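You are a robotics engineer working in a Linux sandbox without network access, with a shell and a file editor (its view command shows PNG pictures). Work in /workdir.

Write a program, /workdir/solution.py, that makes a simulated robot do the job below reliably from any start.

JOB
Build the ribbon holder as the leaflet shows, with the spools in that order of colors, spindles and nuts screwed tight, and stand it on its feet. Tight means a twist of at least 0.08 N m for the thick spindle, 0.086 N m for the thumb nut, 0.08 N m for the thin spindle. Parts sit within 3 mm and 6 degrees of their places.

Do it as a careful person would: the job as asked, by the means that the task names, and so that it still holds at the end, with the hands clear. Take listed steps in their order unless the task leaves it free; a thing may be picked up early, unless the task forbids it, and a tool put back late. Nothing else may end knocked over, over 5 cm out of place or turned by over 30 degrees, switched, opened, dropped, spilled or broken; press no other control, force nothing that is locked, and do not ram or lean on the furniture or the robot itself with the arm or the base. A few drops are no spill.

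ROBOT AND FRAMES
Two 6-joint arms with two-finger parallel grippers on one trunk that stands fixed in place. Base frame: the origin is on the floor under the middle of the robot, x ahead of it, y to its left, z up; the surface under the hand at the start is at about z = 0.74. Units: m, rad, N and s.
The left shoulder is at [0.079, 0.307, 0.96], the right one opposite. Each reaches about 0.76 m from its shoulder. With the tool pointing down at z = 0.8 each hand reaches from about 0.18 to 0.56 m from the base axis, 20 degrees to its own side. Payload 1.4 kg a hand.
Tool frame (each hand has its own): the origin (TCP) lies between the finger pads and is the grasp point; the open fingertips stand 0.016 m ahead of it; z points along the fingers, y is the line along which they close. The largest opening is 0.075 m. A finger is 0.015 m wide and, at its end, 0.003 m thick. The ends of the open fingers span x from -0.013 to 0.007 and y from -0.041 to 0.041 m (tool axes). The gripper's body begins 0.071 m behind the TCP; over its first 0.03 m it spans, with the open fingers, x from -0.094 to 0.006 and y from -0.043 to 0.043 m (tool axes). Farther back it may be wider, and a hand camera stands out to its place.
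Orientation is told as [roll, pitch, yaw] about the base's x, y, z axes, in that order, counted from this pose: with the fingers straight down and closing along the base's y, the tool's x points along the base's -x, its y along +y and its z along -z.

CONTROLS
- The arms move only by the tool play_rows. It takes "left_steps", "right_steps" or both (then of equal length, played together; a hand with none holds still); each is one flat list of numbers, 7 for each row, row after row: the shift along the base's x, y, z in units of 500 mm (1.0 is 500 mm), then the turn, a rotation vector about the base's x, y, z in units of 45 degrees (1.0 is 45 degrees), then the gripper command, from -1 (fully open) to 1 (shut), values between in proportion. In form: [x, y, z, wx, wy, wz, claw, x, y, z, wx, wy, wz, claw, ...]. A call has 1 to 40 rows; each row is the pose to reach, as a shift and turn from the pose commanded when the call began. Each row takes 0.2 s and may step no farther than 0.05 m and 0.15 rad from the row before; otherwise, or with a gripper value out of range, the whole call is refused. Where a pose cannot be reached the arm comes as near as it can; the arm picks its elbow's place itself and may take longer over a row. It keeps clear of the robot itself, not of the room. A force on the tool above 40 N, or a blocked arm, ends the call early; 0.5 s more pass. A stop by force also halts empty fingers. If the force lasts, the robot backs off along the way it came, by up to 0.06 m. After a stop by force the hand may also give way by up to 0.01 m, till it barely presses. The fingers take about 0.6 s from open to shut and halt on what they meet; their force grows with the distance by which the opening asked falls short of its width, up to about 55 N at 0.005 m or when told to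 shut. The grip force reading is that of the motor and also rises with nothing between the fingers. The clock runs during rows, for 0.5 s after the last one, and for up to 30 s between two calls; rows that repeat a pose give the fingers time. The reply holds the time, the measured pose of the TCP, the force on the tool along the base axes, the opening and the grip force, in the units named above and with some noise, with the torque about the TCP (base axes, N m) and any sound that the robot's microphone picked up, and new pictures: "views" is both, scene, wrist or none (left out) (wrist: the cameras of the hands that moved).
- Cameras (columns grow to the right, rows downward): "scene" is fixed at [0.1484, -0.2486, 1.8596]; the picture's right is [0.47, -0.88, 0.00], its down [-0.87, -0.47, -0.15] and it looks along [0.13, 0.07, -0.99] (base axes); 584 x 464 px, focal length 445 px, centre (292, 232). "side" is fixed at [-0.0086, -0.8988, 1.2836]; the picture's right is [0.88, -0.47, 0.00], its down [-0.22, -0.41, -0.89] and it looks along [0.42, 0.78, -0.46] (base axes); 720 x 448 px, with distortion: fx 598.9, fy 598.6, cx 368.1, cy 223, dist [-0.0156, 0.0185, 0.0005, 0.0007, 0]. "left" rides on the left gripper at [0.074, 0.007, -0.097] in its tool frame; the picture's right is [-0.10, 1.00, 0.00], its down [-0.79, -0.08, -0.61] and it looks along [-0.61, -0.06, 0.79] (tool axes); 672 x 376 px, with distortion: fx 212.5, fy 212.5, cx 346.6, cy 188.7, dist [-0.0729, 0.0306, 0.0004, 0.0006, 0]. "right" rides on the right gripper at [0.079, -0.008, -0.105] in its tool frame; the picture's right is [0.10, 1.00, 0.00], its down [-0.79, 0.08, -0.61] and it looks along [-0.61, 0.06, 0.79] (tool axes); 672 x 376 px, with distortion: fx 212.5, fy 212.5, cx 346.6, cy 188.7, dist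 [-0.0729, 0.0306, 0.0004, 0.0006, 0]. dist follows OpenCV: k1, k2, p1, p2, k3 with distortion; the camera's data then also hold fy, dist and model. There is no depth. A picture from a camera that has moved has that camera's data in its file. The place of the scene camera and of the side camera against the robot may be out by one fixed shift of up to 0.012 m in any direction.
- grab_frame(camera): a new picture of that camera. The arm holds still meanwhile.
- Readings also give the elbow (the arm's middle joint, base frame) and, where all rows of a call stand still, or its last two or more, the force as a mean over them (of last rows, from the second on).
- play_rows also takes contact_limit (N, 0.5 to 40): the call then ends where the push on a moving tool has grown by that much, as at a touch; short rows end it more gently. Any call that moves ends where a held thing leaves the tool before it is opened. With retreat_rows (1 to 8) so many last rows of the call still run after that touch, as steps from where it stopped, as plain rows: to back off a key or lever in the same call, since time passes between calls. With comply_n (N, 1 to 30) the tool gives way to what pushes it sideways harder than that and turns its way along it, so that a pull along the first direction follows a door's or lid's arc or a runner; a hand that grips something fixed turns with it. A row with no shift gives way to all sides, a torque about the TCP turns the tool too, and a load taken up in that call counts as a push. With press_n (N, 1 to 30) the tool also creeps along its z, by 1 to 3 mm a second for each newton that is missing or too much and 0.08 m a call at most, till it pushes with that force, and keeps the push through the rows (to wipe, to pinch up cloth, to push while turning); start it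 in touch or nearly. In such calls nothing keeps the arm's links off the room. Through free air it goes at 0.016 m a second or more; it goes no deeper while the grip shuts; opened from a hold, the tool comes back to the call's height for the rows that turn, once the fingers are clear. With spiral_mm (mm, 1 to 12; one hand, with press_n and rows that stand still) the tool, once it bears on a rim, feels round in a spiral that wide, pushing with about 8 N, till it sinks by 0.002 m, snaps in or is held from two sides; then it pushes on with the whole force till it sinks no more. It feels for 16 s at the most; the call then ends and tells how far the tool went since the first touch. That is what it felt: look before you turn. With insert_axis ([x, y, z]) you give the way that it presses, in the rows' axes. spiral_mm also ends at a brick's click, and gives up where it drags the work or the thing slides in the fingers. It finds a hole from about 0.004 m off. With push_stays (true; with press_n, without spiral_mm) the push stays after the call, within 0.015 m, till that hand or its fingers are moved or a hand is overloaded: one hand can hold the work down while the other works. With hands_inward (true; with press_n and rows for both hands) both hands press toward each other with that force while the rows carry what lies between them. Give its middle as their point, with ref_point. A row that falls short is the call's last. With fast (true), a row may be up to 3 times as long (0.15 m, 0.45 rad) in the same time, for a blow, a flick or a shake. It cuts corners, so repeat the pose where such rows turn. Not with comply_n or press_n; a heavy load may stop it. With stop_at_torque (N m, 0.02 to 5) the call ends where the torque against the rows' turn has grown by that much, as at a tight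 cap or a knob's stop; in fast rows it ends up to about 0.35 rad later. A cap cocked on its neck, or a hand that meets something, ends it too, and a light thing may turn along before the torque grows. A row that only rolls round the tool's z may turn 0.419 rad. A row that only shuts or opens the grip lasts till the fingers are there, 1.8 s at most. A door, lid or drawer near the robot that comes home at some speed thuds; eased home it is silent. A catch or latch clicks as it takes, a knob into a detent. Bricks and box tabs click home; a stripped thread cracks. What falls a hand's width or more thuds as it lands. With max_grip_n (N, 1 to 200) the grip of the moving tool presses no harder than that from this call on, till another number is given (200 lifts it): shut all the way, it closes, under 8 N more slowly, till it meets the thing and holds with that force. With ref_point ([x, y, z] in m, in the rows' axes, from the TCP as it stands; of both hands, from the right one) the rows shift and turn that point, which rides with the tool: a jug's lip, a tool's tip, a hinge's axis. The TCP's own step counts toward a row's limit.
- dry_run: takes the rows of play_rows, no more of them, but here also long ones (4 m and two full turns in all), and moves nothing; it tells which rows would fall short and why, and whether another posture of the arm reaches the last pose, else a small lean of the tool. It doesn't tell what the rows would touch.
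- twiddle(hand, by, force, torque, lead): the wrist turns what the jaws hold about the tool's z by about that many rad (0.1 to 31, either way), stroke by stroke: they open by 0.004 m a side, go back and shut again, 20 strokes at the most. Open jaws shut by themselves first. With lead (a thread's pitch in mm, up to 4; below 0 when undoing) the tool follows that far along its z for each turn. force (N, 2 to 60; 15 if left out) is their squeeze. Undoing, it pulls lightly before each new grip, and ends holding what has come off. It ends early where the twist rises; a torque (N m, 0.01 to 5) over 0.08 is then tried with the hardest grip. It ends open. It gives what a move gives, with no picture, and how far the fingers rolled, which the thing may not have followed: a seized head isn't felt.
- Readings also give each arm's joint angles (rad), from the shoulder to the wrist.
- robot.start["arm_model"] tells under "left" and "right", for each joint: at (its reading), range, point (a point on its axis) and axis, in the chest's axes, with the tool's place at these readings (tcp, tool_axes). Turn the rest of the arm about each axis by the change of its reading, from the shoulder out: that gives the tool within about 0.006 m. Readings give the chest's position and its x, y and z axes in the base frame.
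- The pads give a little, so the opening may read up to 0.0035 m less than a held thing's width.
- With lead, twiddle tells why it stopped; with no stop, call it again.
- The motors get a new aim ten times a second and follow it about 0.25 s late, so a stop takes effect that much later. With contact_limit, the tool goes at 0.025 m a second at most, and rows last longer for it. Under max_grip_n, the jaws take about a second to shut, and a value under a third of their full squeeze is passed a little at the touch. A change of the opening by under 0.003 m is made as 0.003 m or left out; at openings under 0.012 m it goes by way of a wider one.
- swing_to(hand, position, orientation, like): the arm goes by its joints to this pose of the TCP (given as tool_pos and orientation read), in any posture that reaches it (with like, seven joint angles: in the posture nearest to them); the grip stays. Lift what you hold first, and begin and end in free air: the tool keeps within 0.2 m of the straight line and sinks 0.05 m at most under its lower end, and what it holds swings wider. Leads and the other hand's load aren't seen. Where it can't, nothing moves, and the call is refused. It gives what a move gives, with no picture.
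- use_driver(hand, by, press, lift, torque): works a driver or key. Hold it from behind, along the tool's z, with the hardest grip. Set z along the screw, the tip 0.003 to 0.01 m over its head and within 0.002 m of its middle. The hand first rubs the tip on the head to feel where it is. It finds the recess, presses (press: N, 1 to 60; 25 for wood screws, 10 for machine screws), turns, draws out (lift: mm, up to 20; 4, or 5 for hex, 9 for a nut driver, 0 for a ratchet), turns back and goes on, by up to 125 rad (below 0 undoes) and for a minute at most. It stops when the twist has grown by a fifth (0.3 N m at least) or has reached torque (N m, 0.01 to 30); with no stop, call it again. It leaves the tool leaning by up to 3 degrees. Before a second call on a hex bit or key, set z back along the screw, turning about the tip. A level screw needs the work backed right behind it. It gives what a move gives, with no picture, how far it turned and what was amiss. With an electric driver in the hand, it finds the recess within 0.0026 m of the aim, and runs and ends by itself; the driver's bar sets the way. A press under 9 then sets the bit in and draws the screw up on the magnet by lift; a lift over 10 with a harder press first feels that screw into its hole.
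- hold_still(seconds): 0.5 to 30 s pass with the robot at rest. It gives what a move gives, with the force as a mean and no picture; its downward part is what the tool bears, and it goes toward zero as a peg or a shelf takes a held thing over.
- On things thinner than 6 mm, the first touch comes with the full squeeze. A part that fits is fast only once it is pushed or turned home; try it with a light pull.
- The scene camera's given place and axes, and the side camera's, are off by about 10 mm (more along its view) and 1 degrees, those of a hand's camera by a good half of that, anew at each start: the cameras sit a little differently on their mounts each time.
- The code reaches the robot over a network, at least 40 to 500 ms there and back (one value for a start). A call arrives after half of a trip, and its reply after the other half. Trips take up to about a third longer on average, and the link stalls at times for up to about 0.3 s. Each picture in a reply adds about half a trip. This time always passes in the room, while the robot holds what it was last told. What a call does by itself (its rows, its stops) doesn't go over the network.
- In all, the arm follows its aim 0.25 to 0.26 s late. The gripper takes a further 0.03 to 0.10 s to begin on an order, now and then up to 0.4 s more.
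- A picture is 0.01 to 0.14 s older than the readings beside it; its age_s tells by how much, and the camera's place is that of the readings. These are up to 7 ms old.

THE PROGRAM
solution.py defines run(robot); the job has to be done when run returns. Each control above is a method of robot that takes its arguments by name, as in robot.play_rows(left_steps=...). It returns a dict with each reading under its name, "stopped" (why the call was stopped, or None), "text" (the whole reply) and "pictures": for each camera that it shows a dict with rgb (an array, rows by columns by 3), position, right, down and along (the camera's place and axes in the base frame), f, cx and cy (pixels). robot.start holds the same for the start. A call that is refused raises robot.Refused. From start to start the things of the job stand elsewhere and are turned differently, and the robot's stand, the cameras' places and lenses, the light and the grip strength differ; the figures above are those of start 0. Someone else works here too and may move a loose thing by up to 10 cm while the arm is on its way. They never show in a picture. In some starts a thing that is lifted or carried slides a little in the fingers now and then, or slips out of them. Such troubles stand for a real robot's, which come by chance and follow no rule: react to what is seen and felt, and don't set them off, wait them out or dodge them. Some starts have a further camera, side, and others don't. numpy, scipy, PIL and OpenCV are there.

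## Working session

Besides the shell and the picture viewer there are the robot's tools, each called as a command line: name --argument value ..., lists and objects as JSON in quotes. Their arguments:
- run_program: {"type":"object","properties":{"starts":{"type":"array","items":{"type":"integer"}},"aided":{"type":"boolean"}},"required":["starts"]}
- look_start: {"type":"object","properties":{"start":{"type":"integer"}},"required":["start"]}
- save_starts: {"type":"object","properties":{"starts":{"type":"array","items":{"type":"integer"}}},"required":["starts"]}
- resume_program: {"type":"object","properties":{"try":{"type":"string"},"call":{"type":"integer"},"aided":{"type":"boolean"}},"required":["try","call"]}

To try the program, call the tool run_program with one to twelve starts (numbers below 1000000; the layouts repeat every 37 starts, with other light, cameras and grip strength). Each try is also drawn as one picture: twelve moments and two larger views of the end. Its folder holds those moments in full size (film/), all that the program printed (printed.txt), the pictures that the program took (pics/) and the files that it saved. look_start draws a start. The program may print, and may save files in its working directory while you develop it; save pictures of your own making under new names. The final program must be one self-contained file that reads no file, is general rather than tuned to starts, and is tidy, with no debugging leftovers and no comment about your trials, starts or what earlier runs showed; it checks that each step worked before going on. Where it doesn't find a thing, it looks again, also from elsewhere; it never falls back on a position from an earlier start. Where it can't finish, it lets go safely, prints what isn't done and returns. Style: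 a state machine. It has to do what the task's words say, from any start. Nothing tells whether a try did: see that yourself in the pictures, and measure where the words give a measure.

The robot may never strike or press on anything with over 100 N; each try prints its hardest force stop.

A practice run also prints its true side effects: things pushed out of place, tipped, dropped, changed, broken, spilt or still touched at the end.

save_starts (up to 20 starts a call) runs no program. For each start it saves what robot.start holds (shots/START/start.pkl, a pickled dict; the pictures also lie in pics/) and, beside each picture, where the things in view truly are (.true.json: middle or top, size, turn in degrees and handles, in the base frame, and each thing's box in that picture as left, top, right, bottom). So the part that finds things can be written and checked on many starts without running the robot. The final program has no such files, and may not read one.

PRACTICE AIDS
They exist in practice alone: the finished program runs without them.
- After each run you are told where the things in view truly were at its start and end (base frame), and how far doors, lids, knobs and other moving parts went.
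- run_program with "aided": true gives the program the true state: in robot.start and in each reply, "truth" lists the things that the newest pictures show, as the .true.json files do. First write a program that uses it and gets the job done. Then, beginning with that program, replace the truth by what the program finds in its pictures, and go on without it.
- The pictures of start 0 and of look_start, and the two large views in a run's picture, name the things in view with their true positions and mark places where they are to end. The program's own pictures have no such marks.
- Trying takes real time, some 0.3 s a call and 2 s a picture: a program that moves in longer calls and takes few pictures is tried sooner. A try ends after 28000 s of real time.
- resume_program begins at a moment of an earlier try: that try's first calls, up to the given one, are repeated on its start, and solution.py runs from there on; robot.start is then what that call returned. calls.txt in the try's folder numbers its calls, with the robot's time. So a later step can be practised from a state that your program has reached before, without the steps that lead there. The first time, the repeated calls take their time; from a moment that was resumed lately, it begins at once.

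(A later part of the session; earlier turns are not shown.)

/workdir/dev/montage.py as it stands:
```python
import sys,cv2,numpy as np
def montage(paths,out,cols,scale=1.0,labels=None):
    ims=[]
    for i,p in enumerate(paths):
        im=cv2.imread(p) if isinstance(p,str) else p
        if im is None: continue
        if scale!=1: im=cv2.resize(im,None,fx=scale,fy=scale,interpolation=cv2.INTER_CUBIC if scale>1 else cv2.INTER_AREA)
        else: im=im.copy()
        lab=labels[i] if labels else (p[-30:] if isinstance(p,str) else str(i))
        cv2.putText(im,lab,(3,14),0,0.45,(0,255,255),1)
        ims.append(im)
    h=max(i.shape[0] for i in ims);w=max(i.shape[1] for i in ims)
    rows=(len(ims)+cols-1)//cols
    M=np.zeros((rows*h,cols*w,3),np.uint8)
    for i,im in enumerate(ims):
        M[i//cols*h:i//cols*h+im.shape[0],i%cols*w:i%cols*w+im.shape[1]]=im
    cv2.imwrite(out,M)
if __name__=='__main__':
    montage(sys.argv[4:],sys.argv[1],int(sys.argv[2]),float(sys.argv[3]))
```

```bash
cd /workdir; cat src/p8a_planning.py src/p8b_eyes.py
```

```text
# ---------------------------------------------------------------------------
# Planning of grasps and places
# ---------------------------------------------------------------------------

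YAWS = np.radians(np.arange(0, 360, 15))
# Leans of the hand on a round part: forward to reach far, backward to work near the body.
SMALL_LEAN = (0.0, 0.13, 0.26)
FORWARD_LEAN = (*SMALL_LEAN, 0.39, 0.5, 0.6)
ANY_LEAN = (*FORWARD_LEAN, 0.75, 0.9, -0.13, -0.26, -0.39, -0.5, -0.6, -0.75, -0.9, -1.05)
# Leans on a nut that has fallen over, and the tilts at which a nut can lie.
OVERTURNED_LEAN = tuple(side * lean for lean in np.arange(1.2, 2.6, 0.15) for side in (-1, 1))
NUT_TILTS = (0.0, 0.73, math.pi / 2, math.pi)
PAD = np.array([-0.003, 0.0, 0.009])
FINGER_ROOM = 0.009
Stance = collections.namedtuple("Stance", "cost pose held")


def in_fingers(tips, lean=0.0):
    """Pose in the tool's frame of a round thing, with the fingertips at a level of it."""
    axes = (about(1, -lean) @ TOOL_DOWN).T
    return Pose(PAD - (tips + 0.007 * math.cos(lean) + 0.01 * abs(math.sin(lean))) * axes[:, 2], axes)


def way_in(pose):
    """A leaning hand also needs room above, to come down past what it reaches under."""
    poses = [pose.backed(distance) for distance in (0, 0.025, 0.055)]
    return poses + [poses[-1].shifted(0.05 * span(pose.axis) * UP)]


def best_stance(scene, arm, target, helds, opening, way=way_in, but=(), yaws=YAWS, steady=False):
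    """The best tool pose that has a round thing, held in one of some ways, at a target.

    `way` gives for a tool pose all those that have to be in reach and clear.
    Near the base and near the vertical the arm is at its most exact. A
    `steady` hand rather stays turned as it is.
    """
    options, present = [], arm.pose
    for held, yaw in itertools.product(helds, yaws):
        pose = target @ Pose(R=about(2, yaw)) @ held.inverse()
        if joint_room(inverse(arm.hand, pose)) < -0.1:
            continue
        stations = np.array([arm.solve(station) for station in way(pose)])
        room = joint_room(stations)
        if room > 0.0:
            hub = span(pose(-HUB_TO_TCP) - ROOT[arm.hand])
            cost = (np.interp(hub, (0.4, 0.47, 0.57), (0, 0.14, 1.0)) + 0.5 * angle_between(pose.axis, -UP)
                    + 0.3 * angle_between(pose.axis, -target.axis) + max(0.0, 0.12 - room)
                    + (1.0 if steady else 0.01) * np.linalg.norm(turn_vector(pose.R @ present.R.T)))
            options.append((Stance(cost, pose, held), stations))
    best, but = None, [*but, *scene.arms]
    touched = [thing for thing in scene.things.values() if thing.pose is target]
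    for stance, stations in sorted(options, key=lambda option: option[0].cost):
        if best and best.cost < stance.cost:
            break
        if all(scene.clearance(arm, joints, opening, but) > 0.0015 for joints in stations):
            gap = min(scene.clearance(arm, joints, opening, [ROOM, scene.board, *touched, *but])
                      for joints in stations)
            stance = stance._replace(cost=stance.cost + 25 * max(0.0, 0.012 - gap))
            if (not best or stance.cost < best.cost) and all(
                    scene.allows(arm, joints) for joints in (stations[0], stations[-1])):
                best = stance
    return best


def grasp_for(scene, arm, thing, leans, steady=False):
    """How an arm can take a round thing, if it can.

    Where any lean will do, the grip may if need be also lie higher, off the
    middle, or with the hand turned far from the thing's axis.
    """
    choices = [(leans, 0, 0)]
    if leans is ANY_LEAN:
        choices += [(leans, 0.003, 0), (leans, 0.003, 0.005), (leans, 0.003, -0.005)]
        if angle_between(thing.pose.axis, UP) > 0.5:
            choices += [(OVERTURNED_LEAN, 0, aside) for aside in (0, 0.004, -0.004)]
    opening = min(WIDEST, thing.width + 2 * FINGER_ROOM)
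    for angles, rise, aside in choices:
        helds = [in_fingers(thing.tips + rise, lean) @ Pose((aside, 0, 0)) for lean in angles]
        stance = best_stance(scene, arm, thing.pose, helds, opening, steady=steady)
        if stance:
            return stance
    return None


def orbit(arm, target, held, first, last, step):
    """Tool poses that turn a held thing on the spot, from one roll of the wrist to another."""
    def turned(yaw):
        return target @ Pose(R=about(2, yaw)) @ held.inverse()

    ends = []
    for roll in (first, last):
        yaw = 0.0
        for _ in range(4):
            yaw += wrap(arm.solve(turned(yaw))[5] - roll)
        ends.append(yaw)
    swing = first - last + wrap(ends[1] - ends[0] - (first - last))
    return [turned(ends[0] + part) for part in np.linspace(0, swing, 1 + math.ceil(abs(swing) / step))]


def gap_to(thing, points):
    """How near some points come to a thing."""
    local = thing.pose.inverse()(points)
    return min(solid.distance(local).min() for solid in thing.all_solids)


RIM = np.vstack([segment((*start, -0.005), (*end, -0.005), 0.012)[:, :3] for start, end
                 in zip(panel_outline(), np.roll(panel_outline(), -1, axis=0))]
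                + [[(x, y, -0.005) for x, y in panel_outline()]])
CORNERS = np.array([(x, y * side, 0) for x, y in ((-0.045, 0.088), (0.04, 0.07)) for side in (-1, 1)])
HOLES = np.array([(*HOLE[name], 0) for name in ("thick", "thin")])


def track(start, goal, step=0.01):
    """Poses of the holder as it slides from one place to another."""
    length = max(span(goal.p - start.p), 0.12 * abs(wrap(goal.yaw - start.yaw)))
    return [start.toward(goal, part) for part in np.linspace(0, 1, 2 + int(length / step))]


def crowds(places, thing, start, goal):
    """At which places a loose part would be in the holder's way, or too near its goal to be taken."""
    swept = np.vstack([pose(RIM) for pose in track(start, goal, 0.02)])
    return ((cdist(places[:, :2], swept[:, :2]).min(1) < thing.width / 2 + 0.02)
            | (cdist(places[:, :2], goal(RIM)[:, :2]).min(1) < 0.058))


def plan_slide(scene, holder, unfitness, yaws):
    """The best place for the holder, and the loose parts that lie in its way there."""
    here = settled(holder.pose)
    loose = [thing for thing in scene.standing() if thing.name in LOOSE]
    fixed = [scene.racks, *scene.standing(holder, *loose)]
    least_gap = min([0.012] + [gap_to(thing, here(RIM)) - 0.003 for thing in fixed])
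    moves = sorted((0.12 + span(shift) + 0.04 * abs(yaw), yaw, *shift)
                   for shift in grid(0.015, 0.24, 0.3) for yaw in yaws)
    best = (unfitness(here), None, [])
    for effort, yaw, *shift in moves:
        if effort > best[0]:
            break
        goal = here.shifted(shift).turned(about(2, yaw))
        supported = scene.on_board(goal(RIM), -0.045) and scene.on_board(goal(HOLES), 0.012)
        cost = effort + unfitness(goal) if supported else math.inf
        cost += 0.15 * (cost < best[0] and not scene.on_board(goal(RIM), -0.018))
        if cost < best[0]:
            swept = np.vstack([pose(RIM) for pose in track(here, goal, 0.02)])
            if min(gap_to(thing, swept) for thing in fixed) > least_gap:
                in_way = [thing for thing in loose if crowds(thing.pose.p[None], thing, here, goal)[0]]
                best = min(best, (cost + 0.12 * len(in_way), goal, in_way), key=lambda b: b[0])
    if best[0] == math.inf:
        raise Trouble("there is no place on the board at which the holder can be worked on")
    return best[1:]


def free_places(scene, arm, holder_goal=None):
    """Level poses on the board for an arm's load, those handiest for the right arm first."""
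    thing = arm.load
    places = scene.board.pose(grid(0.015, *(BOARD_HALF - thing.width / 2 - 0.012)))
    cost = 0.3 * cdist([thing.pose.p[:2]], places[:, :2])[0] + 3 * np.maximum(0, 0.29 - places[:, 0])
    for hand, reach, weight in (("right", 0.44, 3), ("right", 0.53, 10),
                                (arm.hand, 0.46 - 0.16 * arm.held.axis[0], 3)):
        cost += weight * np.maximum(0, cdist([ROOT[hand][:2]], places[:, :2])[0] - reach)
    for other in [scene.racks, *scene.standing(thing)]:
        local = other.pose.inverse()(places + 0.008 * UP)
        gaps = np.min([solid.distance(local) for solid in other.all_solids], 0) - thing.width / 2
        if other.name in LOOSE:
            gaps = cdist([other.pose.p[:2]], places[:, :2])[0] - (other.width + thing.width) / 2
        cost += np.where(gaps < 0.018, np.inf, 4 * np.maximum(0, 0.045 - gaps))
    here = scene.things[HOLDER].pose
    for shift in 0.01 * grid(1, 1, 1):
        cost[crowds(places + shift, thing, here, holder_goal or here)] = np.inf
    return [Pose((*places[index, :2], BOARD + thing.height))
            for index in np.argsort(cost) if np.isfinite(cost[index])]


ON_FEET = Pose((0, 0, 0.045), about(1, -math.pi / 2))


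def settled(pose):
    """The holder at rest on the board near a pose: lying on its threaded panel, or on its feet."""
    rest = Pose((0, 0, PANEL)) if pose.axis[2] > 0.7 else ON_FEET
    return Pose((*pose.p[:2], BOARD), about(2, bearing(pose.R[:, 1]) - math.pi / 2)) @ rest


def plan_standing(scene, arm):
    """The tool pose, not far off, that stands the holder in an arm's hand on its feet."""
    feet = [(-0.045, y, z) for y in (-0.088, 0.088) for z in (-PANEL, BODY + PANEL)]
    options = []
    for place, yaw in itertools.product(scene.board.pose(grid(0.02, *BOARD_HALF)), YAWS):
        stand = Pose(place, about(2, yaw)) @ ON_FEET
        if span(place - arm.pose.p) < 0.3 and scene.on_board(stand(feet), 0.015):
            pose = stand @ arm.held.inverse()
            joints, hub = inverse(arm.hand, pose), span(pose(-HUB_TO_TCP) - ROOT[arm.hand])
            if joint_room(joints) > 0.15:
                options.append((np.linalg.norm(joints - arm.joints) + 10 * max(0.0, hub - 0.42), pose))
    for _, pose in sorted(options, key=lambda option: option[0]):
        if scene.clearance(arm, arm.solve(pose.shifted(0.012 * UP))) > 0.009:
            return pose
    raise Trouble("there is no place to stand the holder")

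# ---------------------------------------------------------------------------
# Keeping track of things
# ---------------------------------------------------------------------------

SWAYS = [turn((x, y, 0)) for x, y in itertools.product(np.radians(np.arange(-12, 13, 4)), repeat=2)]


def resting(scene, thing, place, axes):
    """The pose in which a thing with some axes rests on what is under a place."""
    corners = np.vstack([solid.corners for solid in thing.solids]) @ axes.T
    floor = BOARD if scene.on_board(place) else TABLE
    return Pose((*(place - corners.mean(0))[:2], floor - corners[:, 2].min()), axes)


def middle_of(thing):
    return thing.pose(np.vstack([solid.corners for solid in thing.solids]).mean(0))


class Eyes:
    """Finds things again and measures them, with the hands' cameras."""

    def __init__(self, scene):
        self.scene = scene

    def note_spool(self, spool, pose, view):
        """Takes over a spool's pose; one that is about level lies flat on what is under it."""
        if angle_between(pose.axis, UP) < 0.1:
            sight, level = pose.p - view.camera.p, resting(self.scene, spool, pose.p, np.eye(3)).p[2]
            pose = Pose(pose.p + sight / sight[2] * np.clip(level - pose.p[2], -0.003, 0.003))
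        spool.pose = pose

    def locate_spool(self, spool, view):
        """Looks for a spool where it was and, if it isn't there, for all of them anywhere."""
        pose, met = fit_spool(view, spool, spool.pose, self.scene.screens(spool))
        if met > 0.8 and ring_colour(view, spool, pose) == spool.name:
            self.note_spool(spool, pose, view)
            return True
        found = spot_spools(view)
        for other in self.scene.standing():
            if other.name in found:
                pose = found[other.name]
                doubt = 0.01 + 0.05 * np.linalg.norm(pose.p - view.camera.p)
                if other is spool or span(pose.p - other.pose.p) > doubt:
                    self.note_spool(other, pose, view)
        return spool.name in found

    def fit_nut(self, nut, view, place):
        """Tries a nut upright, tipped onto its boss and its head's rim, on that rim alone, and upside down."""
        others = self.scene.screens(nut)
        best = (nut.pose, 0.0)
        for tilt in NUT_TILTS:
            for yaw in YAWS[::2] if tilt % math.pi else (0.0,):
                start = resting(self.scene, nut, place, about(2, yaw) @ about(1, tilt))
                sway = 0.15 if tilt or not self.scene.on_board(place, 0.012) else 0.01
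                pose, met = pin_down(nut, [view], start, 0.012, (0.01, 0.01, 0.003, sway, sway, sway), others)
                best = max(best, (pose, met - 0.05 * bool(tilt)), key=lambda pair: pair[1])
            if best[1] > 0.85:
                break
        return best

    def guesses(self, thing, view):
        """Yields fits of a thing to a picture, first where it was and then farther off."""
        others = self.scene.screens(thing)
        if thing.name in NUTS:
            yield self.fit_nut(thing, view, middle_of(thing))
            places = [pose.p for pose in find_nuts([view], self.scene)
                      if all(span(pose.p - other.pose.p) > 0.02 for other in others)]
            for place in sorted(places, key=lambda place: span(place - thing.pose.p))[:3]:
                yield self.fit_nut(thing, view, place)
        elif thing.name in RACK_Y:
            foot = (*thing.pose.p[:2], BOARD + RACK_TOP)
            yield pin_down(thing, [view], Pose(foot), 0.012, STANDING, others)
            starts = [Pose(foot, sway) for sway in SWAYS]
            pose, _ = search(thing, [view], starts, grid(0.002, 0.012, 0.012), others)
            pose, met = pin_down(thing, [view], pose, 0.003, STANDING, others)
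            yield pose, met - 0.08
        elif thing.name == HOLDER:
            yield pin_down(thing, [view], settled(thing.pose), 0.0045, LYING_NEAR, others)
            for reach, yaws in ((0.015, (-4, 0, 4)), (0.045, range(-30, 31, 5)),
                                (0.12, range(-45, 46, 5)), (0.1, range(50, 311, 5))):
                starts = [settled(thing.pose).turned(about(2, math.radians(yaw))) for yaw in yaws]
                pose, _ = search(thing, [view], starts, grid(0.0025, reach, reach), others)
                pose, met = pin_down(thing, [view], pose, 0.003, LYING_NEAR, others, (-0.03, 0, 0.03))
                yield pose, met - min(0.12, 3 * span(pose.p - thing.pose.p))
        else:
            for reach in (0.015, 0.05):
                yield pin_down(thing, [view], thing.pose, reach, IN_SLOT, others)

    def locate(self, thing, view):
        """Takes a thing's pose from a picture; tells whether the picture shows it."""
        if thing.name in SPOOLS:
            return self.locate_spool(thing, view)
        best = (thing.pose, 0.0)
        for count, fitted in enumerate(self.guesses(thing, view)):
            best = max(best, fitted, key=lambda pair: pair[1])
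            if best[1] > (0.8, 0.66, 0.6)[min(count, 2)]:
                break
        if best[1] > 0.5:
            thing.pose = best[0]
        return best[1] > 0.5

    def viewpoint(self, arm, thing, above=0.03):
        """A stance from which an arm's camera has a good view of a thing."""
        top = max(thing.pose(solid.corners)[:, 2].max() for solid in thing.solids)
        place = Pose((*middle_of(thing)[:2], max(top + above, BOARD + 0.09)))
        aside, yaws = 0.03, YAWS
        if abs(thing.pose.axis[2]) < 0.5 and isinstance(thing.solids[0], Plate):
            aside, yaws = -0.015, bearing(thing.pose.axis) + np.array([0, math.pi]) + YAWS[:5, None] - YAWS[2]
        helds = [in_fingers(0.0, lean).shifted((aside - 0.05 * lean, 0, 0)) for lean in FORWARD_LEAN]
        return best_stance(self.scene, arm, place, helds, WIDEST, lambda pose: [pose], yaws=yaws.ravel())

    def vantages(self, arm, points, slant, lowest=0.0):
        """Yields postures that show some points at about a slant from above, the nearest first.

        The fingertips stay above the height `lowest`.
        """
        postures, eyes, distances = postures_facing(arm, points, 80000)
        sights = eyes - (*points.mean(0)[:2], points[:, 2].max())
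        costs = np.linalg.norm(sights, axis=1) + 0.25 * np.abs(np.arccos(unit(sights)[:, 2]) - slant)
        costs[np.isinf(distances).any(1)] = np.inf
        for joints in postures[np.argsort(costs)[:np.isfinite(costs).sum()]]:
            if (arm.true_pose(joints)(FINGERTIPS)[:, 2].min() > lowest
                    and self.scene.clearance(arm, joints, WIDEST) > 0.035 and self.scene.allows(arm, joints)):
                yield joints

    def look_from(self, arm, goal):
        self.scene.make_way(arm)
        if not arm.load and arm.opening < WIDEST - 0.005:
            arm.set_opening(WIDEST)
        return self.scene.view_from(arm, goal)

    def outlooks(self, thing):
        """Yields arms with goals from which to look for a thing, the likeliest first."""
        arms = [arm for arm in self.scene.arms[::-1] if not arm.load]
        for arm in arms:
            stance = self.viewpoint(arm, thing)
            if stance:
                yield arm, stance.pose
        yield from sorted(((arm, joints) for arm in arms for joints in LOOKOUTS * MIRROR[arm.hand]),
                          key=lambda out: span(forward(out[0].hand, out[1]).p - thing.pose.p))

    def find(self, thing):
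        """Looks at a thing, or for it from all around; returns the view that shows it."""
        for arm, goal in self.outlooks(thing):
            view = self.look_from(arm, goal)
            if self.locate(thing, view):
                return view
        raise Trouble(f"the {thing.name} is not to be seen")

    def gauge(self, arm, view):
        """Measures where an arm's load truly sits in its fingers."""
        thing, tool = arm.load, arm.pose
        others = self.scene.screens(thing)
        most = 0.8 if thing.name in NUTS else 0.3
        # A rod's slide and its lean look alike; which it is shows when it is set down.
        step, reach, margin = (0.025, 0, 0.05) if thing.name in HOLE else (0.05, 0.009, 0.12)
        starts = [tool @ arm.held.turned(about(1, angle), PAD) for angle in np.arange(-most, most + 0.01, step)]
        start, _ = search(thing, [view], starts, grid(0.001, reach, 0.002, reach, axes=tool.R), others)
        as_taken, as_found = (fit(thing, [view], guess, IN_HAND, others, tool.R)
                              for guess in (tool @ arm.held, start))
        best = as_found if as_found[1] > max(0.5, as_taken[1] + margin) else as_taken
        if best[1] < 0.3:
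            raise Trouble(f"the {thing.name} is not to be seen in the fingers")
        arm.held = tool.inverse() @ best[0]

    def watch(self, arm, view):
        """Where an arm's load is, in a picture of the other hand's camera."""
        thing, start = arm.load, arm.pose @ arm.held
        others = self.scene.screens(thing)
        starts = [start.turned(about(2, yaw)) for yaw in np.radians((-4, -2, 0, 2, 4))]
        pose, _ = search(thing, [view], starts, grid(0.002, 0.014, 0.014, 0.008), others)
        pose, met, _ = fit(thing, [view], pose, (0.01,) * 3 + (0.05,) * 3, others, reaches=(5, 3, 2, 1.5, 1.5))
        if met < 0.45:
            raise Trouble(f"the {thing.name} is not to be seen in the fingers")
        return pose

    def sight_studs(self, arm, holder, skipped):
        """Takes an arm to where it sees the holder from above; returns the view and the studs' frame.

        So many of the best postures are `skipped`.
        """
        arm.set_opening(WIDEST)
        for attempt in range(3):
            before, corners = holder.pose, holder.pose(0.6 * CORNERS + (BODY + STUD + PANEL) * UP)
            vantages = self.vantages(arm, corners, 0.3, corners[0, 2] + 0.05)
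            joints = next(itertools.islice(vantages, skipped + attempt, None), LOOKOUTS[-1] * MIRROR[arm.hand])
            view = self.scene.view_from(arm, joints)
            if self.locate(holder, view) and span(holder.pose.p - before.p) < 0.03:
                studs = Thing("studs", [rod_solids(name, HOLE[name])[1] for name in ("thick", "thin")])
                pose, _, _ = fit(studs, [view], holder.pose, (0.001, 0.001, 0.0003, 0, 0, 0.015),
                                 reaches=(2, 1.5, 1.5))
                return view, pose @ Pose((0, 0, BODY + STUD))
        raise Trouble(f"the {arm.hand} hand's camera doesn't see the studs")

    def refine(self, thing, view):
        """Corrects a thing's pose a little in every way; tells whether the picture bears it out."""
        others = self.scene.screens(thing)
        starts = [thing.pose.turned(about(2, yaw)) for yaw in (-0.04, 0, 0.04)]
        pose, _ = search(thing, [view], starts, grid(0.002, 0.012, 0.012, 0.012), others)
        pose, met, _ = fit(thing, [view], pose, (0.005,) * 3 + (0.03,) * 3, others, reaches=(6, 4, 3, 2, 1.5, 1.5))
        if met > 0.45:
            thing.pose = pose
        return met > 0.45

    def lift_of_holder(self, holder, seat, view):
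        """How far a picture shows the holder lifted at a seat that it may hang from, or None."""
        others, centre = self.scene.screens(holder), holder.pose(seat.p)
        tilts = np.linspace(-0.12, 0.12, 5)
        starts = [holder.pose.turned(turn(vector), centre)
                  for vector in itertools.product(tilts, tilts, np.arange(-0.42, 0.15, 0.06))]
        pose, _ = search(holder, [view], starts, grid(0.002, 0.008, 0.008, 0.01) + 0.008 * UP, others)
        pose, met, _ = fit(holder, [view], pose, (0.005,) * 3 + (0.05,) * 3, others,
                           reaches=(7, 5, 4, 3, 2, 1.5, 1.5))
        return float(pose(seat.p)[2] - centre[2]) if met > 0.5 else None

    def height_over(self, thing, holder, seat):
        """How far above its seat on the holder a part is, or None if no picture shows it there."""
        corners = holder.pose(np.vstack([CORNERS - PANEL * UP, HOLES + (BODY + STUD) * UP]))
        views = (self.look_from(arm, joints) for arm in self.scene.arms[::-1]
                 for joints in itertools.islice(self.vantages(arm, corners, 0.8), 0, 20, 10))
        for view in itertools.chain([self.find(holder)], (v for v in views if self.locate(holder, v))):
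            others, start = self.scene.screens(thing), holder.pose @ seat
            shifts = np.arange(-0.002, 0.015, 0.001)[:, None] * start.axis
            pose, _ = search(thing, [view], [start], shifts, others)
            pose, met, _ = fit(thing, [view], pose, (0.0007, 0.0007, 0.003, 0.02, 0.02, 0.01), others)
            if met > 0.5:
                return float((pose.p - start.p) @ start.axis)
        return None
```

```bash
cd /workdir; cat src/p6_scene.py src/p7_survey.py; cat dev/harness.py dev/y1.py dev/dbg1.py
```

```text
# ---------------------------------------------------------------------------
# The scene, and ways through it
# ---------------------------------------------------------------------------

BOARD_HALF = np.array([0.19, 0.44])
RACK_X, RACK_Y, RACK_TOP = -0.125, {"thick": -0.26, "thin": -0.31, "rail": -0.36}, 0.014
ROOM = Thing("room", [box((-1, -2, 0), (2, 2, TABLE)), box((-0.3, -0.42, 0), (0.125, 0.42, 0.92)),
                      box((-0.1, -0.06, 0), (0.08, 0.06, 2))], pose=Pose())
# Within this space the robot may refuse a pose, to keep clear of itself.
NEAR_BODY = box((-0.3, -0.55, 0), (0.17, 0.55, 1.04))


def make_board(pose):
    """The board with its two racks and, behind it, the space of the leaflet."""
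    outline = [BOARD_HALF * signs for signs in ((-1, -1), (1, -1), (1, 1), (-1, 1))]
    board = Thing("board", [Plate(outline, TABLE - BOARD, 0)], pose=pose)
    board.plain_solids = [
        box((-0.142, -0.385, 0), (-0.108, -0.235, RACK_TOP)),
        box((-0.012, -0.355, 0), (0.022, -0.245, 0.017)),
        Solid([(x, y, z) for y in (-0.5, 0.5)
               for x, z in ((0.205, -0.01), (0.36, 0.25), (0.36, 0.8), (0.6, 0.8), (0.6, -0.01))])]
    return board


def arm_points(arm, joints, opening, laden=True):
    """Centres and radii of spheres that cover a hand, its load and its forearm."""
    joints = joints + joint_errors(arm.errors, joints)
    (_, elbow, wrist, hub, tcp), axes = chain(arm.hand, joints)
    tool = Pose(tcp, axes)
    skin = [hand_skin(opening)]
    if arm.load and laden:
        skin += [arm.held(solid.skin(0.01)) for solid in arm.load.all_solids]
    camera = arm.mount((0, 0, -0.008))
    groups = [(tool(np.vstack(skin)), 0.0), (tool([camera]), 0.024),
              (tool(np.linspace(camera, (-0.01, 0, -0.12), 4)), 0.015),
              (np.linspace(tool((-0.044, 0, -0.12)), hub, 2), 0.045),
              (np.array([hub, wrist, hub + 0.04 * unit(wrist - elbow)]), 0.05),
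              (np.linspace(wrist, elbow, 5), 0.045)]
    return (np.vstack([points for points, _ in groups]),
            np.concatenate([np.full(len(points), radius) for points, radius in groups]))


class Scene:
    """What is known of the things on the table."""

    def __init__(self, arms):
        self.arms, self.things, self.board = arms, {}, None

    @property
    def racks(self):
        return Thing("racks", self.board.plain_solids, pose=self.board.pose)

    def standing(self, *but):
        """The things that are neither in a hand nor excepted."""
        held = [arm.load for arm in self.arms]
        return [thing for thing in self.things.values() if thing not in but and thing not in held]

    def screens(self, thing):
        """All other things, which may hide one from a camera; the loads are where the hands are."""
        for arm in self.arms:
            if arm.load:
                arm.load.pose = arm.pose @ arm.held
        return [other for other in self.things.values() if other is not thing]

    def clearance(self, arm, joints, opening=None, but=()):
        """The least gap between an arm and anything else, counted up to 0.05 m."""
        opening = arm.opening if opening is None else opening
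        points, radii = arm_points(arm, joints, opening, arm.load not in but)
        gap = 0.05
        low, high = points.min(0) - 0.1, points.max(0) + 0.1
        if points[points[:, 2] < 0.97, 0].min(initial=1) < 0.27:
            # The robot judges by its readings how near it is to itself.
            as_read = forward(arm.hand, joints) @ arm.true_pose(joints).inverse()
            berth = arm.berth + np.interp(points[:, 2], (0.775, 0.825), (0.002, 0.015))
            gap = min(gap, *((TRUNK.distance(each) - radii - berth).min() for each in (points, as_read(points))))
        fixtures = [thing for thing in (ROOM, self.board) if thing and thing not in but]
        for thing in fixtures + self.standing(*but):
            local = None
            for solid in thing.all_solids:
                middle = thing.pose(solid.middle)
                if np.linalg.norm(middle - middle.clip(low, high)) < solid.reach:
                    local = thing.pose.inverse()(points) if local is None else local
                    gap = min(gap, (solid.distance(local) - radii).min())
        for other in self.arms:
            if other not in (arm, *but) and np.linalg.norm(other.pose.p - points[0]) < 0.5:
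                theirs, sizes = arm_points(other, other.joints, other.opening)
                mine, theirs = (np.vstack([np.column_stack(both)[:-16:6], np.column_stack(both)[-16:]])
                                for both in ((points, radii), (theirs, sizes)))
                gaps = cdist(mine[:, :3], theirs[:, :3]) - mine[:, 3:] - theirs[:, 3]
                gap = min(gap, gaps.min() - 0.005)
        return float(gap)

    def allows(self, arm, joints):
        points, radii = arm_points(arm, joints, WIDEST, False)
        return (NEAR_BODY.distance(points) > radii).all() or arm.is_allowed(joints)

    def route(self, arm, goal, but=()):
        """Stations of a clear way from where an arm is to some joint readings."""
        start = arm.aimed_joints
        ends = [(forward(arm.hand, end).p, self.clearance(arm, end, but=but)) for end in (start, goal)]

        def risk(first, second):
            """By how much a leg's gaps are less than wanted; near the ends, less is wanted."""
            shortfall = 0.0
            for joints in arm.rows_to(first, second, 0.02):
                place, gap = forward(arm.hand, joints).p, self.clearance(arm, joints, but=but)
                wanted = min(room - 0.003 + 0.15 * max(0, np.linalg.norm(place - end) - 0.03)
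                             for end, room in ends)
                if gap < min(0.007, wanted):
                    return math.inf
                shortfall = max(shortfall, min(0.025, wanted) - gap)
            return shortfall

        def escapes(joints):
            pose = forward(arm.hand, joints)
            raised = np.clip([inverse(arm.hand, pose.backed(back).shifted(rise * UP))
                              for back, rise in ((0, 0.04), (0, 0.09), (0, 0.15), (0.035, 0.02))],
                             LOWEST_JOINTS + 0.05, HIGHEST_JOINTS - 0.05)
            drawn_in = [np.array([joints[0], *(q + part * (RESTING - q))[1:4], *joints[4:]])
                        for q, part in ((raised[0], 0.4), (raised[1], 1.0))]
            return [joints, *raised, *drawn_in, drawn_in[1] * (1, 1, 1, 1, 0, 0)]

        nodes = escapes(start) + escapes(goal)[::-1]
        queue, done = [(0.0, [0], True)], set()
        while queue[0][0] < math.inf:
            cost, path, checked = heapq.heappop(queue)
            if path[-1] in done:
                continue
            if not checked:
                heapq.heappush(queue, (cost + 150 * risk(nodes[path[-2]], nodes[path[-1]]), path, True))
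            elif path[-1] == len(nodes) - 1:
                return [nodes[index] for index in path[1:]]
            else:
                done.add(path[-1])
                for index, node in enumerate(nodes):
                    step = np.linalg.norm((node - nodes[path[-1]]) * (1, 1, 1, 0.6, 0.6, 0.3))
                    heapq.heappush(queue, (cost + step + 0.05, path + [index], False))
        raise Trouble(f"there is no clear way for the {arm.hand} arm")

    def travel(self, arm, goal, but=()):
        """Takes an arm through free air to a pose or to joint readings."""
        joints = arm.solve(goal) if isinstance(goal, Pose) else goal
        arm.follow(self.route(arm, joints, but), 0.03 if arm.load else 0.04)

    def view_from(self, arm, goal):
        self.travel(arm, goal)
        arm.shake([arm.aimed_joints], views="wrist")
        return arm.look()

    def park(self, arm):
        parked = RESTING + (0.5 * np.sign(ROOT[arm.hand][1]), 0, 0, 0, 0, 0)
        if np.abs(arm.joints - parked).max() > 0.1:
            self.travel(arm, parked)

    def make_way(self, arm):
        """Parks the other arm."""
        self.park(self.arms[1 - self.arms.index(arm)])

    def on_board(self, points, margin=0.0):
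        return (np.abs(self.board.pose.inverse()(points)[..., :2]) < BOARD_HALF - margin).all()

# ---------------------------------------------------------------------------
# Finding things
# ---------------------------------------------------------------------------

# Postures of the right arm, high over the table, from which to look first.
LOOKOUTS = np.array([
    (-0.75, 0.1, 1.8, 1.4, 0.1, -0.7), (-0.35, 0.45, 1.35, 1.45, 0.0, -1.2),
    (-0.1, -0.25, 2.0, 1.4, 0.0, 0.0), (0.15, 0.55, 1.2, 1.45, 0.15, 1.4),
    (0.45, 0.0, 1.85, 1.4, -0.15, 0.2), (0.6, 0.5, 1.15, 1.45, 0.0, -0.9),
    (0.95, 0.3, 1.5, 1.4, 0.0, 0.2)])
MIRROR = {"right": np.ones(6), "left": np.array([-1, 1, 1, 1, -1, -1])}
# How far a pose may be off, in three shifts and three turns.
LYING = (0.01, 0.01, 0.001, 0.005, 0.005, 0.1)
LYING_NEAR = (0.01, 0.01, 0.002, 0.015, 0.015, 0.1)
STANDING = (0.01, 0.01, 0.0004, 0.02, 0.02, 0.0)
IN_SLOT = (0.01, 0.01, 0.002, 0.01, 0.05, 0.05)
IN_HAND = (0.002, 0.001, 0.002, 0.015, 0.03, 0.02)
PANEL_MARKS = {"panel 1": (-0.035, -0.07, 0), "panel 2": (-0.035, 0.07, 0), "panel 3": (0.035, 0, 0)}
# The plain panel in its rack, in the board's frame.
RACKED = Pose((0.011, -0.3, 0.045), [(0, 0, 1), (0, -1, 0), (1, 0, 0)])


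def nearest_views(views, thing, pose, count):
    """The views that show most of a thing, from closest by."""
    def worth(view):
        return len(view.outline(thing, pose)[0]) / np.linalg.norm(view.camera.p - pose.p)
    return sorted(views, key=worth)[-count:]


def pin_down(thing, views, start, reach, spread, others=(), yaws=(0.0,)):
    """A thing's pose within some reach of a guess, and the share of its edges met."""
    starts = [start.turned(about(2, yaw)) for yaw in yaws]
    pose, _ = search(thing, views, starts, grid(max(0.0015, reach / 20), reach, reach), others)
    pose, met, count = fit(thing, views, pose, spread, others)
    return pose, met * min(1.0, count / 24)


def find_flat_panel(panel, views):
    warmth = warmth_map(views, [BOARD + PANEL]).clip(0, 0.6)
    best = (0.0, None)
    for guess, _ in itertools.islice(footprints(
            warmth, panel.solids, -PANEL / 2, np.radians(np.arange(0, 360, 6))), 3):
        guess = guess.shifted((BOARD + PANEL) * UP)
        near = nearest_views(views, panel, guess, 3)
        for half_turn in (0, math.pi):
            pose, met = pin_down(panel, near, guess.turned(about(2, half_turn)), 0.012, LYING)
            best = max(best, (met, pose), key=lambda pair: pair[0])
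    return best[1] if best[0] > 0.4 else None


def find_board(views):
    """The board's pose, from the wood that stands in its racks and from its edges."""
    warmth = warmth_map(views, BOARD + np.array([0.04, 0.06, 0.08])).clip(0, 0.4)
    stock = [solid for name, y in RACK_Y.items() for solid in rod_solids(name, (RACK_X, y))]
    stock.append(Solid(RACKED(make_panel("plain panel").solids[0].corners)))
    board = Thing("board", make_board(None).solids)
    best = (0.0, None)
    for guess, _ in itertools.islice(footprints(
            warmth, stock, 0.06, np.radians(np.arange(-15, 16, 3))), 3):
        starts = [guess.shifted(BOARD * UP).turned(about(2, yaw), guess((-0.06, -0.3, 0)))
                  for yaw in np.radians(np.arange(-4, 4.1, 1))]
        pose, _ = search(board, views, starts, grid(0.004, 0.016, 0.024))
        pose, met, _ = fit(board, views, pose, LYING, reaches=(5, 3, 2, 1.5))
        best = max(best, (met, pose), key=lambda pair: pair[0])
        if met > 0.4:
            break
    return best[1] if best[0] > 0.2 else None


def find_nuts(views, scene):
    """Poses of what looks like a thumb nut and is nothing else that is known."""
    known = [thing for thing in scene.standing() if thing.name not in NUTS]
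    warmth = warmth_map(views, [BOARD + 0.011], known).clip(0.5, 1.3)
    found = []
    for pose, contrast in footprints(warmth, [Cylinder(0.012, -1e-3, 1e-3)], 0, [0.0], 0.009):
        pose = pose.shifted((BOARD + NUT_HEIGHT) * UP)
        on_table = (np.abs(scene.board.pose.inverse()(pose.p)[:2]) < BOARD_HALF + (0.04, 0.1)).all()
        apart = all(solid.distance(thing.pose.inverse()(pose.p - 0.008 * UP)) > 0.008
                    for thing in known for solid in thing.solids)
        if contrast > 0.2 and on_table and apart:
            found.append(pose)
    return found


def mark_spools(view):
    view.marks.update({name: view.camera.inverse() @ pose
                       for name, pose in spot_spools(view).items()})


def mark_panel(view, panel, others):
    """Notes where a picture has the threaded panel, if it shows it well."""
    if np.linalg.norm(view.camera.p - panel.pose.p) > 0.45:
        return
    pose, _ = search(panel, [view], [panel.pose], grid(0.002, 0.02, 0.02), others)
    pose, met, count = fit(panel, [view], pose, (0.01,) * 3 + (0.03,) * 3, others)
    if met > 0.7 and count > 110:
        view.marks.update({name: view.camera.inverse() @ pose @ Pose(point)
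                           for name, point in PANEL_MARKS.items()})


def postures_facing(arm, points, count=12000):
    """Many postures over the table that show some of the points.

    Returns them, the camera's places, and its distances to the points it shows.
    """
    low, high = (-1.0, 0.0, 0.7, -0.7, -0.5, -1.9), (1.2, 1.2, 1.9, 0.25, 0.5, 1.9)
    postures = np.random.default_rng(0).uniform(low, high, (count, 6)) * MIRROR[arm.hand]
    postures[:, 3] += math.pi - postures[:, 1] - postures[:, 2]
    (*_, tcps), axes = chain(arm.hand, postures + joint_errors(arm.errors, postures))
    local = arm.mount.inverse()(np.einsum("nji,nmj->nmi", axes, points - tcps[:, None]))
    x, y, z = np.moveaxis(local, -1, 0)
    shown = (np.abs(x) < 1.2 * z) & (-0.7 * z < y) & (y < 0.4 * np.abs(x) - 0.2 * z)
    kept = shown.any(1) & (np.abs(postures[:, 3]) < HIGHEST_JOINTS[3] - 0.02)
    distances = np.where(shown, np.linalg.norm(local, axis=2), np.inf)
    return postures[kept], (tcps + axes @ arm.mount.p)[kept], distances[kept]


def varied_postures(scene, arm, landmarks, count, used):
    """Postures, as unlike each other and those used as may be, that show landmarks from near by."""
    choices = []
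    for joints, _, distances in itertools.islice(zip(*postures_facing(arm, landmarks)), 1500):
        if (np.isfinite(distances).sum() >= 3 and 0.82 < arm.true_pose(joints).p[2] < 0.96
                and scene.clearance(arm, joints) > 0.04):
            choices.append((joints, np.linalg.norm(1 / np.maximum(distances, 0.22))))
    chosen = []
    while choices and len(chosen) < count:
        chosen.append(max(choices, key=lambda choice: choice[1] * min(
            [2.0] + [np.linalg.norm((choice[0] - joints) * (1.5, 2, 2, 2, 2, 0.6))
                     for joints in used + chosen]))[0])
    return sorted(chosen, key=lambda joints: joints[5])

# ---- dev harness ----
import pickle as _pk, time as _time, os as _os, sys as _sys, traceback as _tb, glob as _glob
np.set_printoptions(suppress=True, linewidth=220, precision=4)
class Recorder:
    def __init__(s, robot):
        s._r = robot; s.start = robot.start; s.Refused = robot.Refused; s.n = 0
        s._f = open('log.pkl', 'wb'); s._dump('start', {}, robot.start); s.last_truth = robot.start.get('truth')
    def _dump(s, name, k, r):
        _pk.dump((name, k, r), s._f); s._f.flush()
    def __getattr__(s, name):
        if name.startswith('_'): raise AttributeError(name)
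        def f(**k):
            s.n += 1
            try: r = getattr(s._r, name)(**k)
            except s.Refused as e:
                s._dump(name, k, {'refused': str(e)}); raise
            s._dump(name, k, r); s.last_truth = r.get('truth') or s.last_truth
            e = extra(r) if name != 'dry_run' else None
            if e and _J: log('   [%d] SAYS' % _J[0].callno(), e)
            return r
        return f
_LOGF = []; _J = []
def log(*a):
    if not _LOGF: _LOGF.append(open('notes.txt', 'w'))
    print(*a, file=_LOGF[0], flush=True)
def mm(v): return np.round(np.asarray(v) * 1000, 1)
def deg(v): return np.round(np.degrees(v), 1)
def extra(r):
    keys = ('time_s', 'left', 'right_', 'chest', 'right joints')
    return [l[:200] for l in r['text'].split('\n') if l and not l.startswith(keys) and not any(w in l for w in _DULL)]
_DULL = ('rows played', 'Picture', 'picture')
Job.callno = lambda s: getattr(s, '_base', 0) + s.link.robot.n
def _key(r): return '%07.1f_%.3f_%.3f' % (r['time_s'], r['right_tool_pos'][0], r['left_tool_pos'][1])
def _P(p): return None if p is None else (p.p, p.R)
def snapshot(job):
    return dict(n=job.callno(), state=job.state, to_do=list(job.to_do), more={k: getattr(job, k) for k in ('tight', 'failed', 'threading')}, reply={k: v for k, v in job.link.reply.items() if k != 'pictures'},
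        board=_P(job.scene.board.pose), things={n: _P(t.pose) for n, t in job.things.items()},
        arms=[dict(errors=a.errors, mount=_P(a.mount), given=_P(a.given_mount), aim=_P(a.aim), known=a.aim_known, claw=a.claw, load=a.load and a.load.name, held=_P(a.held), origin=_P(a.origin)) for a in job.arms])
def checkpoint(job, tag=''):
    _os.makedirs('ck', exist_ok=True); d = snapshot(job)
    _pk.dump(d, open('ck/%04d_%s_%s.pkl' % (d['n'], job.state, _key(d['reply'])), 'wb'))
    log('=== call', d['n'], 'time', d['reply']['time_s'], 'cpu %.0f' % _time.process_time(), 'NEXT', job.state, job.to_do[:1])
def make_part(n):
    return make_spool(n, SPOOLS[n][1]) if n in SPOOLS else make_nut(n) if n in NUTS else make_rod(n) if n in HOLE else make_panel(n)
class _Stub:
    def __init__(s, r): s.start = dict(r, pictures={h: dict(right=(1,0,0), down=(0,1,0), along=(0,0,1), position=(0,0,0)) for h in ('left', 'right')})
def rebuild(d):
    Q = lambda x: None if x is None else Pose(*x)
    job = Job(_Stub(d['reply'])); job._base = d['n']; job.state = d['state']; job.to_do = list(d['to_do'])
    job.scene.board = make_board(Q(d['board'])); job.__dict__.update(d.get('more', {}))
    for n, p in d['things'].items(): job.things[n] = make_part(n); job.things[n].pose = Q(p)
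    for n in ORDER:
        if n not in job.to_do: mount(job.holder, make_part(n), SEATS[n])
    for a, e in zip(job.arms, d['arms']):
        a.errors, a.mount, a.given_mount, a.aim, a.aim_known, a.claw, a.held = e['errors'], Q(e['mount']), Q(e['given']), Q(e['aim']), e['known'], e['claw'], Q(e['held'])
        a.origin = Q(e.get('origin'))
        a.load = job.things[e['load']] if e['load'] else None
    return job
def restore(robot):
    if robot.start.get('time_s') == 0: job = Job(robot)
    else:
        found = sorted(_glob.glob('/workdir/runs/*/ck/*_%s.pkl' % _key(robot.start)))
        path, n = (found[-1], None) if found else open('/workdir/dev/resume.txt').read().split()
        job = rebuild(_pk.load(open(path, 'rb'))); job.link.robot = robot; job.link.reply = robot.start
        if n:
            job._base = int(n)
            for a in job.arms: a.lose_aim(); a.claw = 1.0 if a.reading('grasp_force') > 8 else 1 - 2 * min(a.opening, WIDEST) / WIDEST
        log('RESUMED', path, job._base)
    _J[:] = [job]; return job
def truths(job, names=None):
    out = []
    for t in job.link.robot.last_truth or []:
        if not names or any(n in t['name'] for n in names): out.append('%s %s y%s t%s' % (t['name'][:9], np.round(np.array(t['centre']) * 1000).astype(int), t['yaw'], t.get('tilt')))
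    return ' | '.join(out)
def pstr(p): return '%s yaw %.1f tilt %s' % (mm(p.p), deg(p.yaw), deg(turn_vector(turn_between(UP * np.sign(p.axis[2] + 1e-9), p.axis)))[:2])
def state(job, arm, tag, names=None):
    r = job.link.reply
    log('  [%d]' % job.callno(), tag, 't', r['time_s'], pstr(arm.pose), 'roll', deg(arm.joints[5]), 'aim-p', mm(arm.aim.p - read_pose(r, arm.hand).p), 'open', mm(arm.opening), 'F', arm.reading('wrist_force'), 'Mz', arm.reading('moment')[2])
    if names:
        if 'truth' not in r: job.link.robot.grab_frame(camera=arm.hand)
        log('       ', truths(job, names))
def _after(cls, name, fn):
    old = getattr(cls, name)
    def new(s, *a, **k):
        out = old(s, *a, **k); fn(s, out, *a, **k); return out
    setattr(cls, name, new)
def _tn(n): return ['spool'] if n in SPOOLS else ['nut'] if n in NUTS else [n[:5]]
def _near(job, thing):
    T = [t for t in job.link.robot.last_truth or [] if _tn(thing.name)[0] in t['name']]
    if not T: return ''
    t = min(T, key=lambda t: span(np.array(t['centre']) - thing.pose.p)); return 'TRUE %s y%s t%s' % (np.round(np.array(t['centre']) * 1000).astype(int), t['yaw'], t.get('tilt'))
_MET = []
_fit0 = fit
def fit(*a, **k):
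    out = _fit0(*a, **k); _MET.append('%.2f/%d' % out[1:]); return out
def _met():
    s = ' '.join(_MET[-3:]); _MET.clear(); return s
_after(Eyes, 'locate', lambda s, o, t, v: log('  [%d] locate' % _J[0].callno(), v.arm.hand[0], t.name, o, pstr(t.pose), '' if t.name in SPOOLS else _met(), _near(_J[0], t)))
_after(Eyes, 'gauge', lambda s, o, a, v: log('  [%d] gauge' % _J[0].callno(), a.load.name, mm(a.held.p), 'axis', a.held.axis, _met()))
_after(Eyes, 'watch', lambda s, o, a, v: log('  [%d] watch' % _J[0].callno(), pstr(o), 'off', mm(o.p - (a.pose @ a.held).p), _met(), truths(_J[0], ['panel'])))
_after(Eyes, 'height_over', lambda s, o, t, *a: log('  [%d] height' % _J[0].callno(), t.name, None if o is None else mm(o), _met()))
_after(Eyes, 'lift_of_holder', lambda s, o, *r: log('  [%d] lift' % _J[0].callno(), o and mm(o), _met()))
_after(Job, 'complain', lambda s, o, t: log('!!! [%d] TROUBLE' % s.callno(), s.state, s.to_do[:1], t))
_after(Hands, 'sink', lambda s, o, t, d: s.right.load.name == 'plain panel' and log('  [%d] sink' % _J[0].callno(), mm(o), mm(s.right.pose.p - t.p)))
_after(Hands, 'peck', lambda s, o, t, spot, *a: log('  [%d] peck' % _J[0].callno(), mm(spot)[:2], 'sunk', mm(o[0]), 'landed', mm(o[1])[:2], 'drift', mm(s.drift)[:2]))
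_after(Eyes, 'sight_studs', lambda s, o, a, h, *k: log('  [%d] studs' % _J[0].callno(), pstr(o[1]), 'vs', mm(o[1].p - h.pose((0, 0, BODY + STUD))), 'eye', mm(o[0].camera.p - o[1].p), _met()))
_after(Eyes, 'refine', lambda s, o, t, v: log('  [%d] refine' % _J[0].callno(), o, pstr(t.pose), _met()))
_cal0 = calibrate
def calibrate(*a):
    o = _cal0(*a); log('calibrated miss %.2f' % o[1], len(o[0]), [np.round(x.errors[0], 3).tolist() for x in a[0]]); return o
_after(Arm, 'grip', lambda s, o, t, f: state(_J[0], s, 'grip ' + s.hand[0] + ' ' + t.name))
_after(Arm, 'let_go', lambda s, o, r: state(_J[0], s, 'let go'))
_after(Arm, 'settle', lambda s, o, g, *a: log('  [%d] settled' % _J[0].callno(), mm(s.pose.p - g.p), deg(turn_vector(s.pose.R @ g.R.T))))
_after(Hands, 'stroke', lambda s, o, *a, **k: state(_J[0], s.right, 'stroke %s' % o))
_after(Hands, 'ease', lambda s, o, *a, **k: k and log('       ', truths(_J[0], ['thread', _J[0].to_do[0][:4].strip()])))
_after(Hands, 'drag', lambda s, o, a, t, g, *k: log('  [%d] dragged' % _J[0].callno(), t.name, pstr(g), 'guess', pstr(t.pose)))
_after(Hands, 'lead', lambda s, o, a, t, g, *k: log('  [%d] led to' % _J[0].callno(), pstr(g), 'guess', pstr(s.holder.pose)))
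def drive(job, until=lambda job: False):
    while job.state != 'done' and not until(job):
        if hasattr(job, 'step'): job.step()
        else: job.state = getattr(job, job.state)()
        if job.scene.board: checkpoint(job)
def run(robot):
    try: experiment(Recorder(robot))
    except Exception as e:
        log(_tb.format_exc()); print('EXC', repr(e)[:200])
def experiment(robot):
    drive(restore(robot))
import sys,os; st=int(sys.argv[1]); sys.argv=['x','1','1']; os.environ['STOP']='gather'
exec(open('dry.py').read().split("if __name__")[0])
job=one(st);sc=job.scene;t=min((job.things[n] for n in NUTS),key=lambda t:t.pose.p[0]);print(t.pose.p,t.pose.axis,'board',sc.board.pose.p,[(n,x.pose.p) for n,x in job.things.items() if span(x.pose.p-t.pose.p)<0.13 and x is not t])
R=[]
for a in job.arms:
 for lean in ANY_LEAN+OVERTURNED_LEAN:
  for yaw in YAWS:
    held=in_fingers(t.tips+0.003,lean);pose=t.pose@Pose(R=about(2,yaw))@held.inverse();st=np.array([a.solve(p) for p in way_in(pose)])
    if joint_room(st)>0:
        c=[round(sc.clearance(a,j,0.046,sc.arms),3) for j in st];R.append((min(c),a.hand,round(lean,2),round(np.degrees(yaw)),c,st,pose.axis))
for r in sorted(R,key=lambda r:-r[0])[:4]:
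    a=job.right if r[1]=='right' else job.left;j=r[5][np.argmin(r[4])];c=r[0]
    who=[x.name for x in [ROOM,sc.board,*sc.standing()] if sc.clearance(a,j,0.046,[x,*sc.arms])>c+0.001]
    print(r[1:5],r[6],who,sc.allows(a,r[5][0]),sc.allows(a,r[5][-1]))
```

```bash
cd /workdir; ls runs | tail -30; grep -n "lift\|TROUBLE" runs/037_start19/notes.txt | head -40; cat dev/off.py | head -60
```

```text
033_start47
033_start55
033_start59
033_start62
033_start69
034_start0
034_start1
034_start2
034_start3
034_start4
034_start5
035_start0
035_start1
035_start2
035_start3
035_start4
035_start5
036_start0
037_start12
037_start13
037_start14
037_start15
037_start16
037_start17
037_start19
037_start27
037_start32
037_start6
037_start7
037_start9
6:!!! [73] TROUBLE look_closer ['thick'] the board and its racks are not to be seen
11:!!! [111] TROUBLE look_closer ['thick'] the board and its racks are not to be seen
16:!!! [149] TROUBLE look_closer ['thick'] the board and its racks are not to be seen
21:!!! [188] TROUBLE look_closer ['thick'] the board and its racks are not to be seen
26:!!! [227] TROUBLE look_closer ['thick'] not to be seen: nut 2
58:  [337] lift 13.9 0.92/88
121:  [424] lift 4.5 0.72/109
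122:!!! [424] TROUBLE try_thread ['thin'] the thread of the thin didn't take
152:!!! [488] TROUBLE start_thread ['thin'] the thin can't be lined up with its place
155:!!! [489] TROUBLE recover ['thin'] a pose was out of the right arm's reach
185:!!! [550] TROUBLE start_thread ['thin'] the thin can't be lined up with its place
188:!!! [551] TROUBLE recover ['thin'] a pose was out of the right arm's reach
218:!!! [612] TROUBLE start_thread ['thin'] the thin can't be lined up with its place
221:!!! [613] TROUBLE recover ['thin'] a pose was out of the right arm's reach
251:!!! [674] TROUBLE start_thread ['thin'] the thin can't be lined up with its place
254:!!! [675] TROUBLE recover ['thin'] a pose was out of the right arm's reach
278:!!! [719] TROUBLE start_thread ['thin'] the thin can't be lined up with its place
308:!!! [779] TROUBLE start_thread ['thin'] the thin can't be lined up with its place
import os; os.environ['OPENBLAS_NUM_THREADS']='1'
import glob,pickle,time,sys
for f in sorted(glob.glob('/workdir/src/p*.py')): exec(compile(open(f).read(),f,'exec'))
_h=open("/workdir/dev/harness.py").read();exec(_h[:_h.index("def state(job")])
from montage import montage
def readlog(path):
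    f=open(path if path.endswith('pkl') else f'/workdir/runs/{path}/log.pkl','rb');L=[]
    while True:
        try: L.append(pickle.load(f))
        except (EOFError,pickle.UnpicklingError): return L
def base_of(run):
    l=open(f'/workdir/runs/{run}/notes.txt').readline().split()
    return (int(l[2]) if len(l)>2 else int(os.path.basename(l[1])[:4]),l[1]) if l and l[0]=='RESUMED' else (0,None)
_LOGS={}
def at(run,call,after=False):
    """job of the checkpoint before (or after) a call, and that call's view"""
    if run not in _LOGS: _LOGS.clear();_LOGS[run]=readlog(run)
    L=_LOGS[run];base,src=base_of(run);cks=([src] if src else [])+sorted(glob.glob(f'/workdir/runs/{run}/ck/*.pkl'))
    num=lambda c:int(os.path.basename(c)[:4]);before=[c for c in cks if num(c)<call]
    job=rebuild(pickle.load(open([c for c in cks if num(c)>=call][0] if after or not before else before[-1],'rb')))
    for n,k,r in L[:call-base+1]:
        if 'left_tool_pos' in r: job.link.reply=r
    V=[View(a,r['pictures'][a.hand]) for a in job.arms if a.hand in(r.get('pictures') or {})]
    for v in V: v.truth=r.get('truth')
    return job,(V[-1] if V else None)
def draw(view,items,zoom=2,others=(),crop=None):
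    im=cv2.resize((255*(view.rgb[...,::-1]/255.)**0.75).astype(np.uint8),None,fx=zoom,fy=zoom,interpolation=cv2.INTER_CUBIC);U=[]
    for th,pose in items:
        pts,n,s=view.outline(th,pose,[o for o in others if o is not th])
        if not len(pts): continue
        px=view.project(pts);off,st=view.edge_offsets(px,n,s,1.5)
        for u,o,w in zip(px,off,st):
            U.append(u);c=(0,255,0) if abs(o)<0.8 and w>4.9 else (255,120,0) if w<=4.9 else (0,0,255)
            cv2.circle(im,tuple(np.round(((u+0.5)*zoom-0.5)*16).astype(int)),16,c,-1,cv2.LINE_AA,4)
    if crop and U:
        c=((np.min(U,0)+np.max(U,0))/2*zoom).astype(int);im=np.pad(im,((crop,crop),(crop,crop),(0,0)))[c[1]+crop//2:c[1]+crop//2+crop,c[0]+crop//2:c[0]+crop//2+crop]
    return im
def plot(series,w=430,h=330):
    im=np.full((h,w,3),255,np.uint8);X=np.concatenate([s[0] for s in series]);Y=np.concatenate([s[1] for s in series])
    f=lambda x,y:(int(30+(x-X.min())/np.ptp(X)*(w-40)),int(h-15-(y-Y.min())/np.ptp(Y)*(h-35)))
    for (x,y),c in zip(series,[(255,0,0),(0,0,255),(150,150,150),(0,160,0)]):
        P=[f(a,b) for a,b in zip(x,y)]
        for a,b in zip(P,P[1:]): cv2.line(im,a,b,c,1);cv2.circle(im,b,2,c,-1)
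    cv2.putText(im,'x %.1f..%.1f y %.1f..%.1f'%(X.min(),X.max(),Y.min(),Y.max()),(40,14),0,0.45,(0,0,0),1);return im
```

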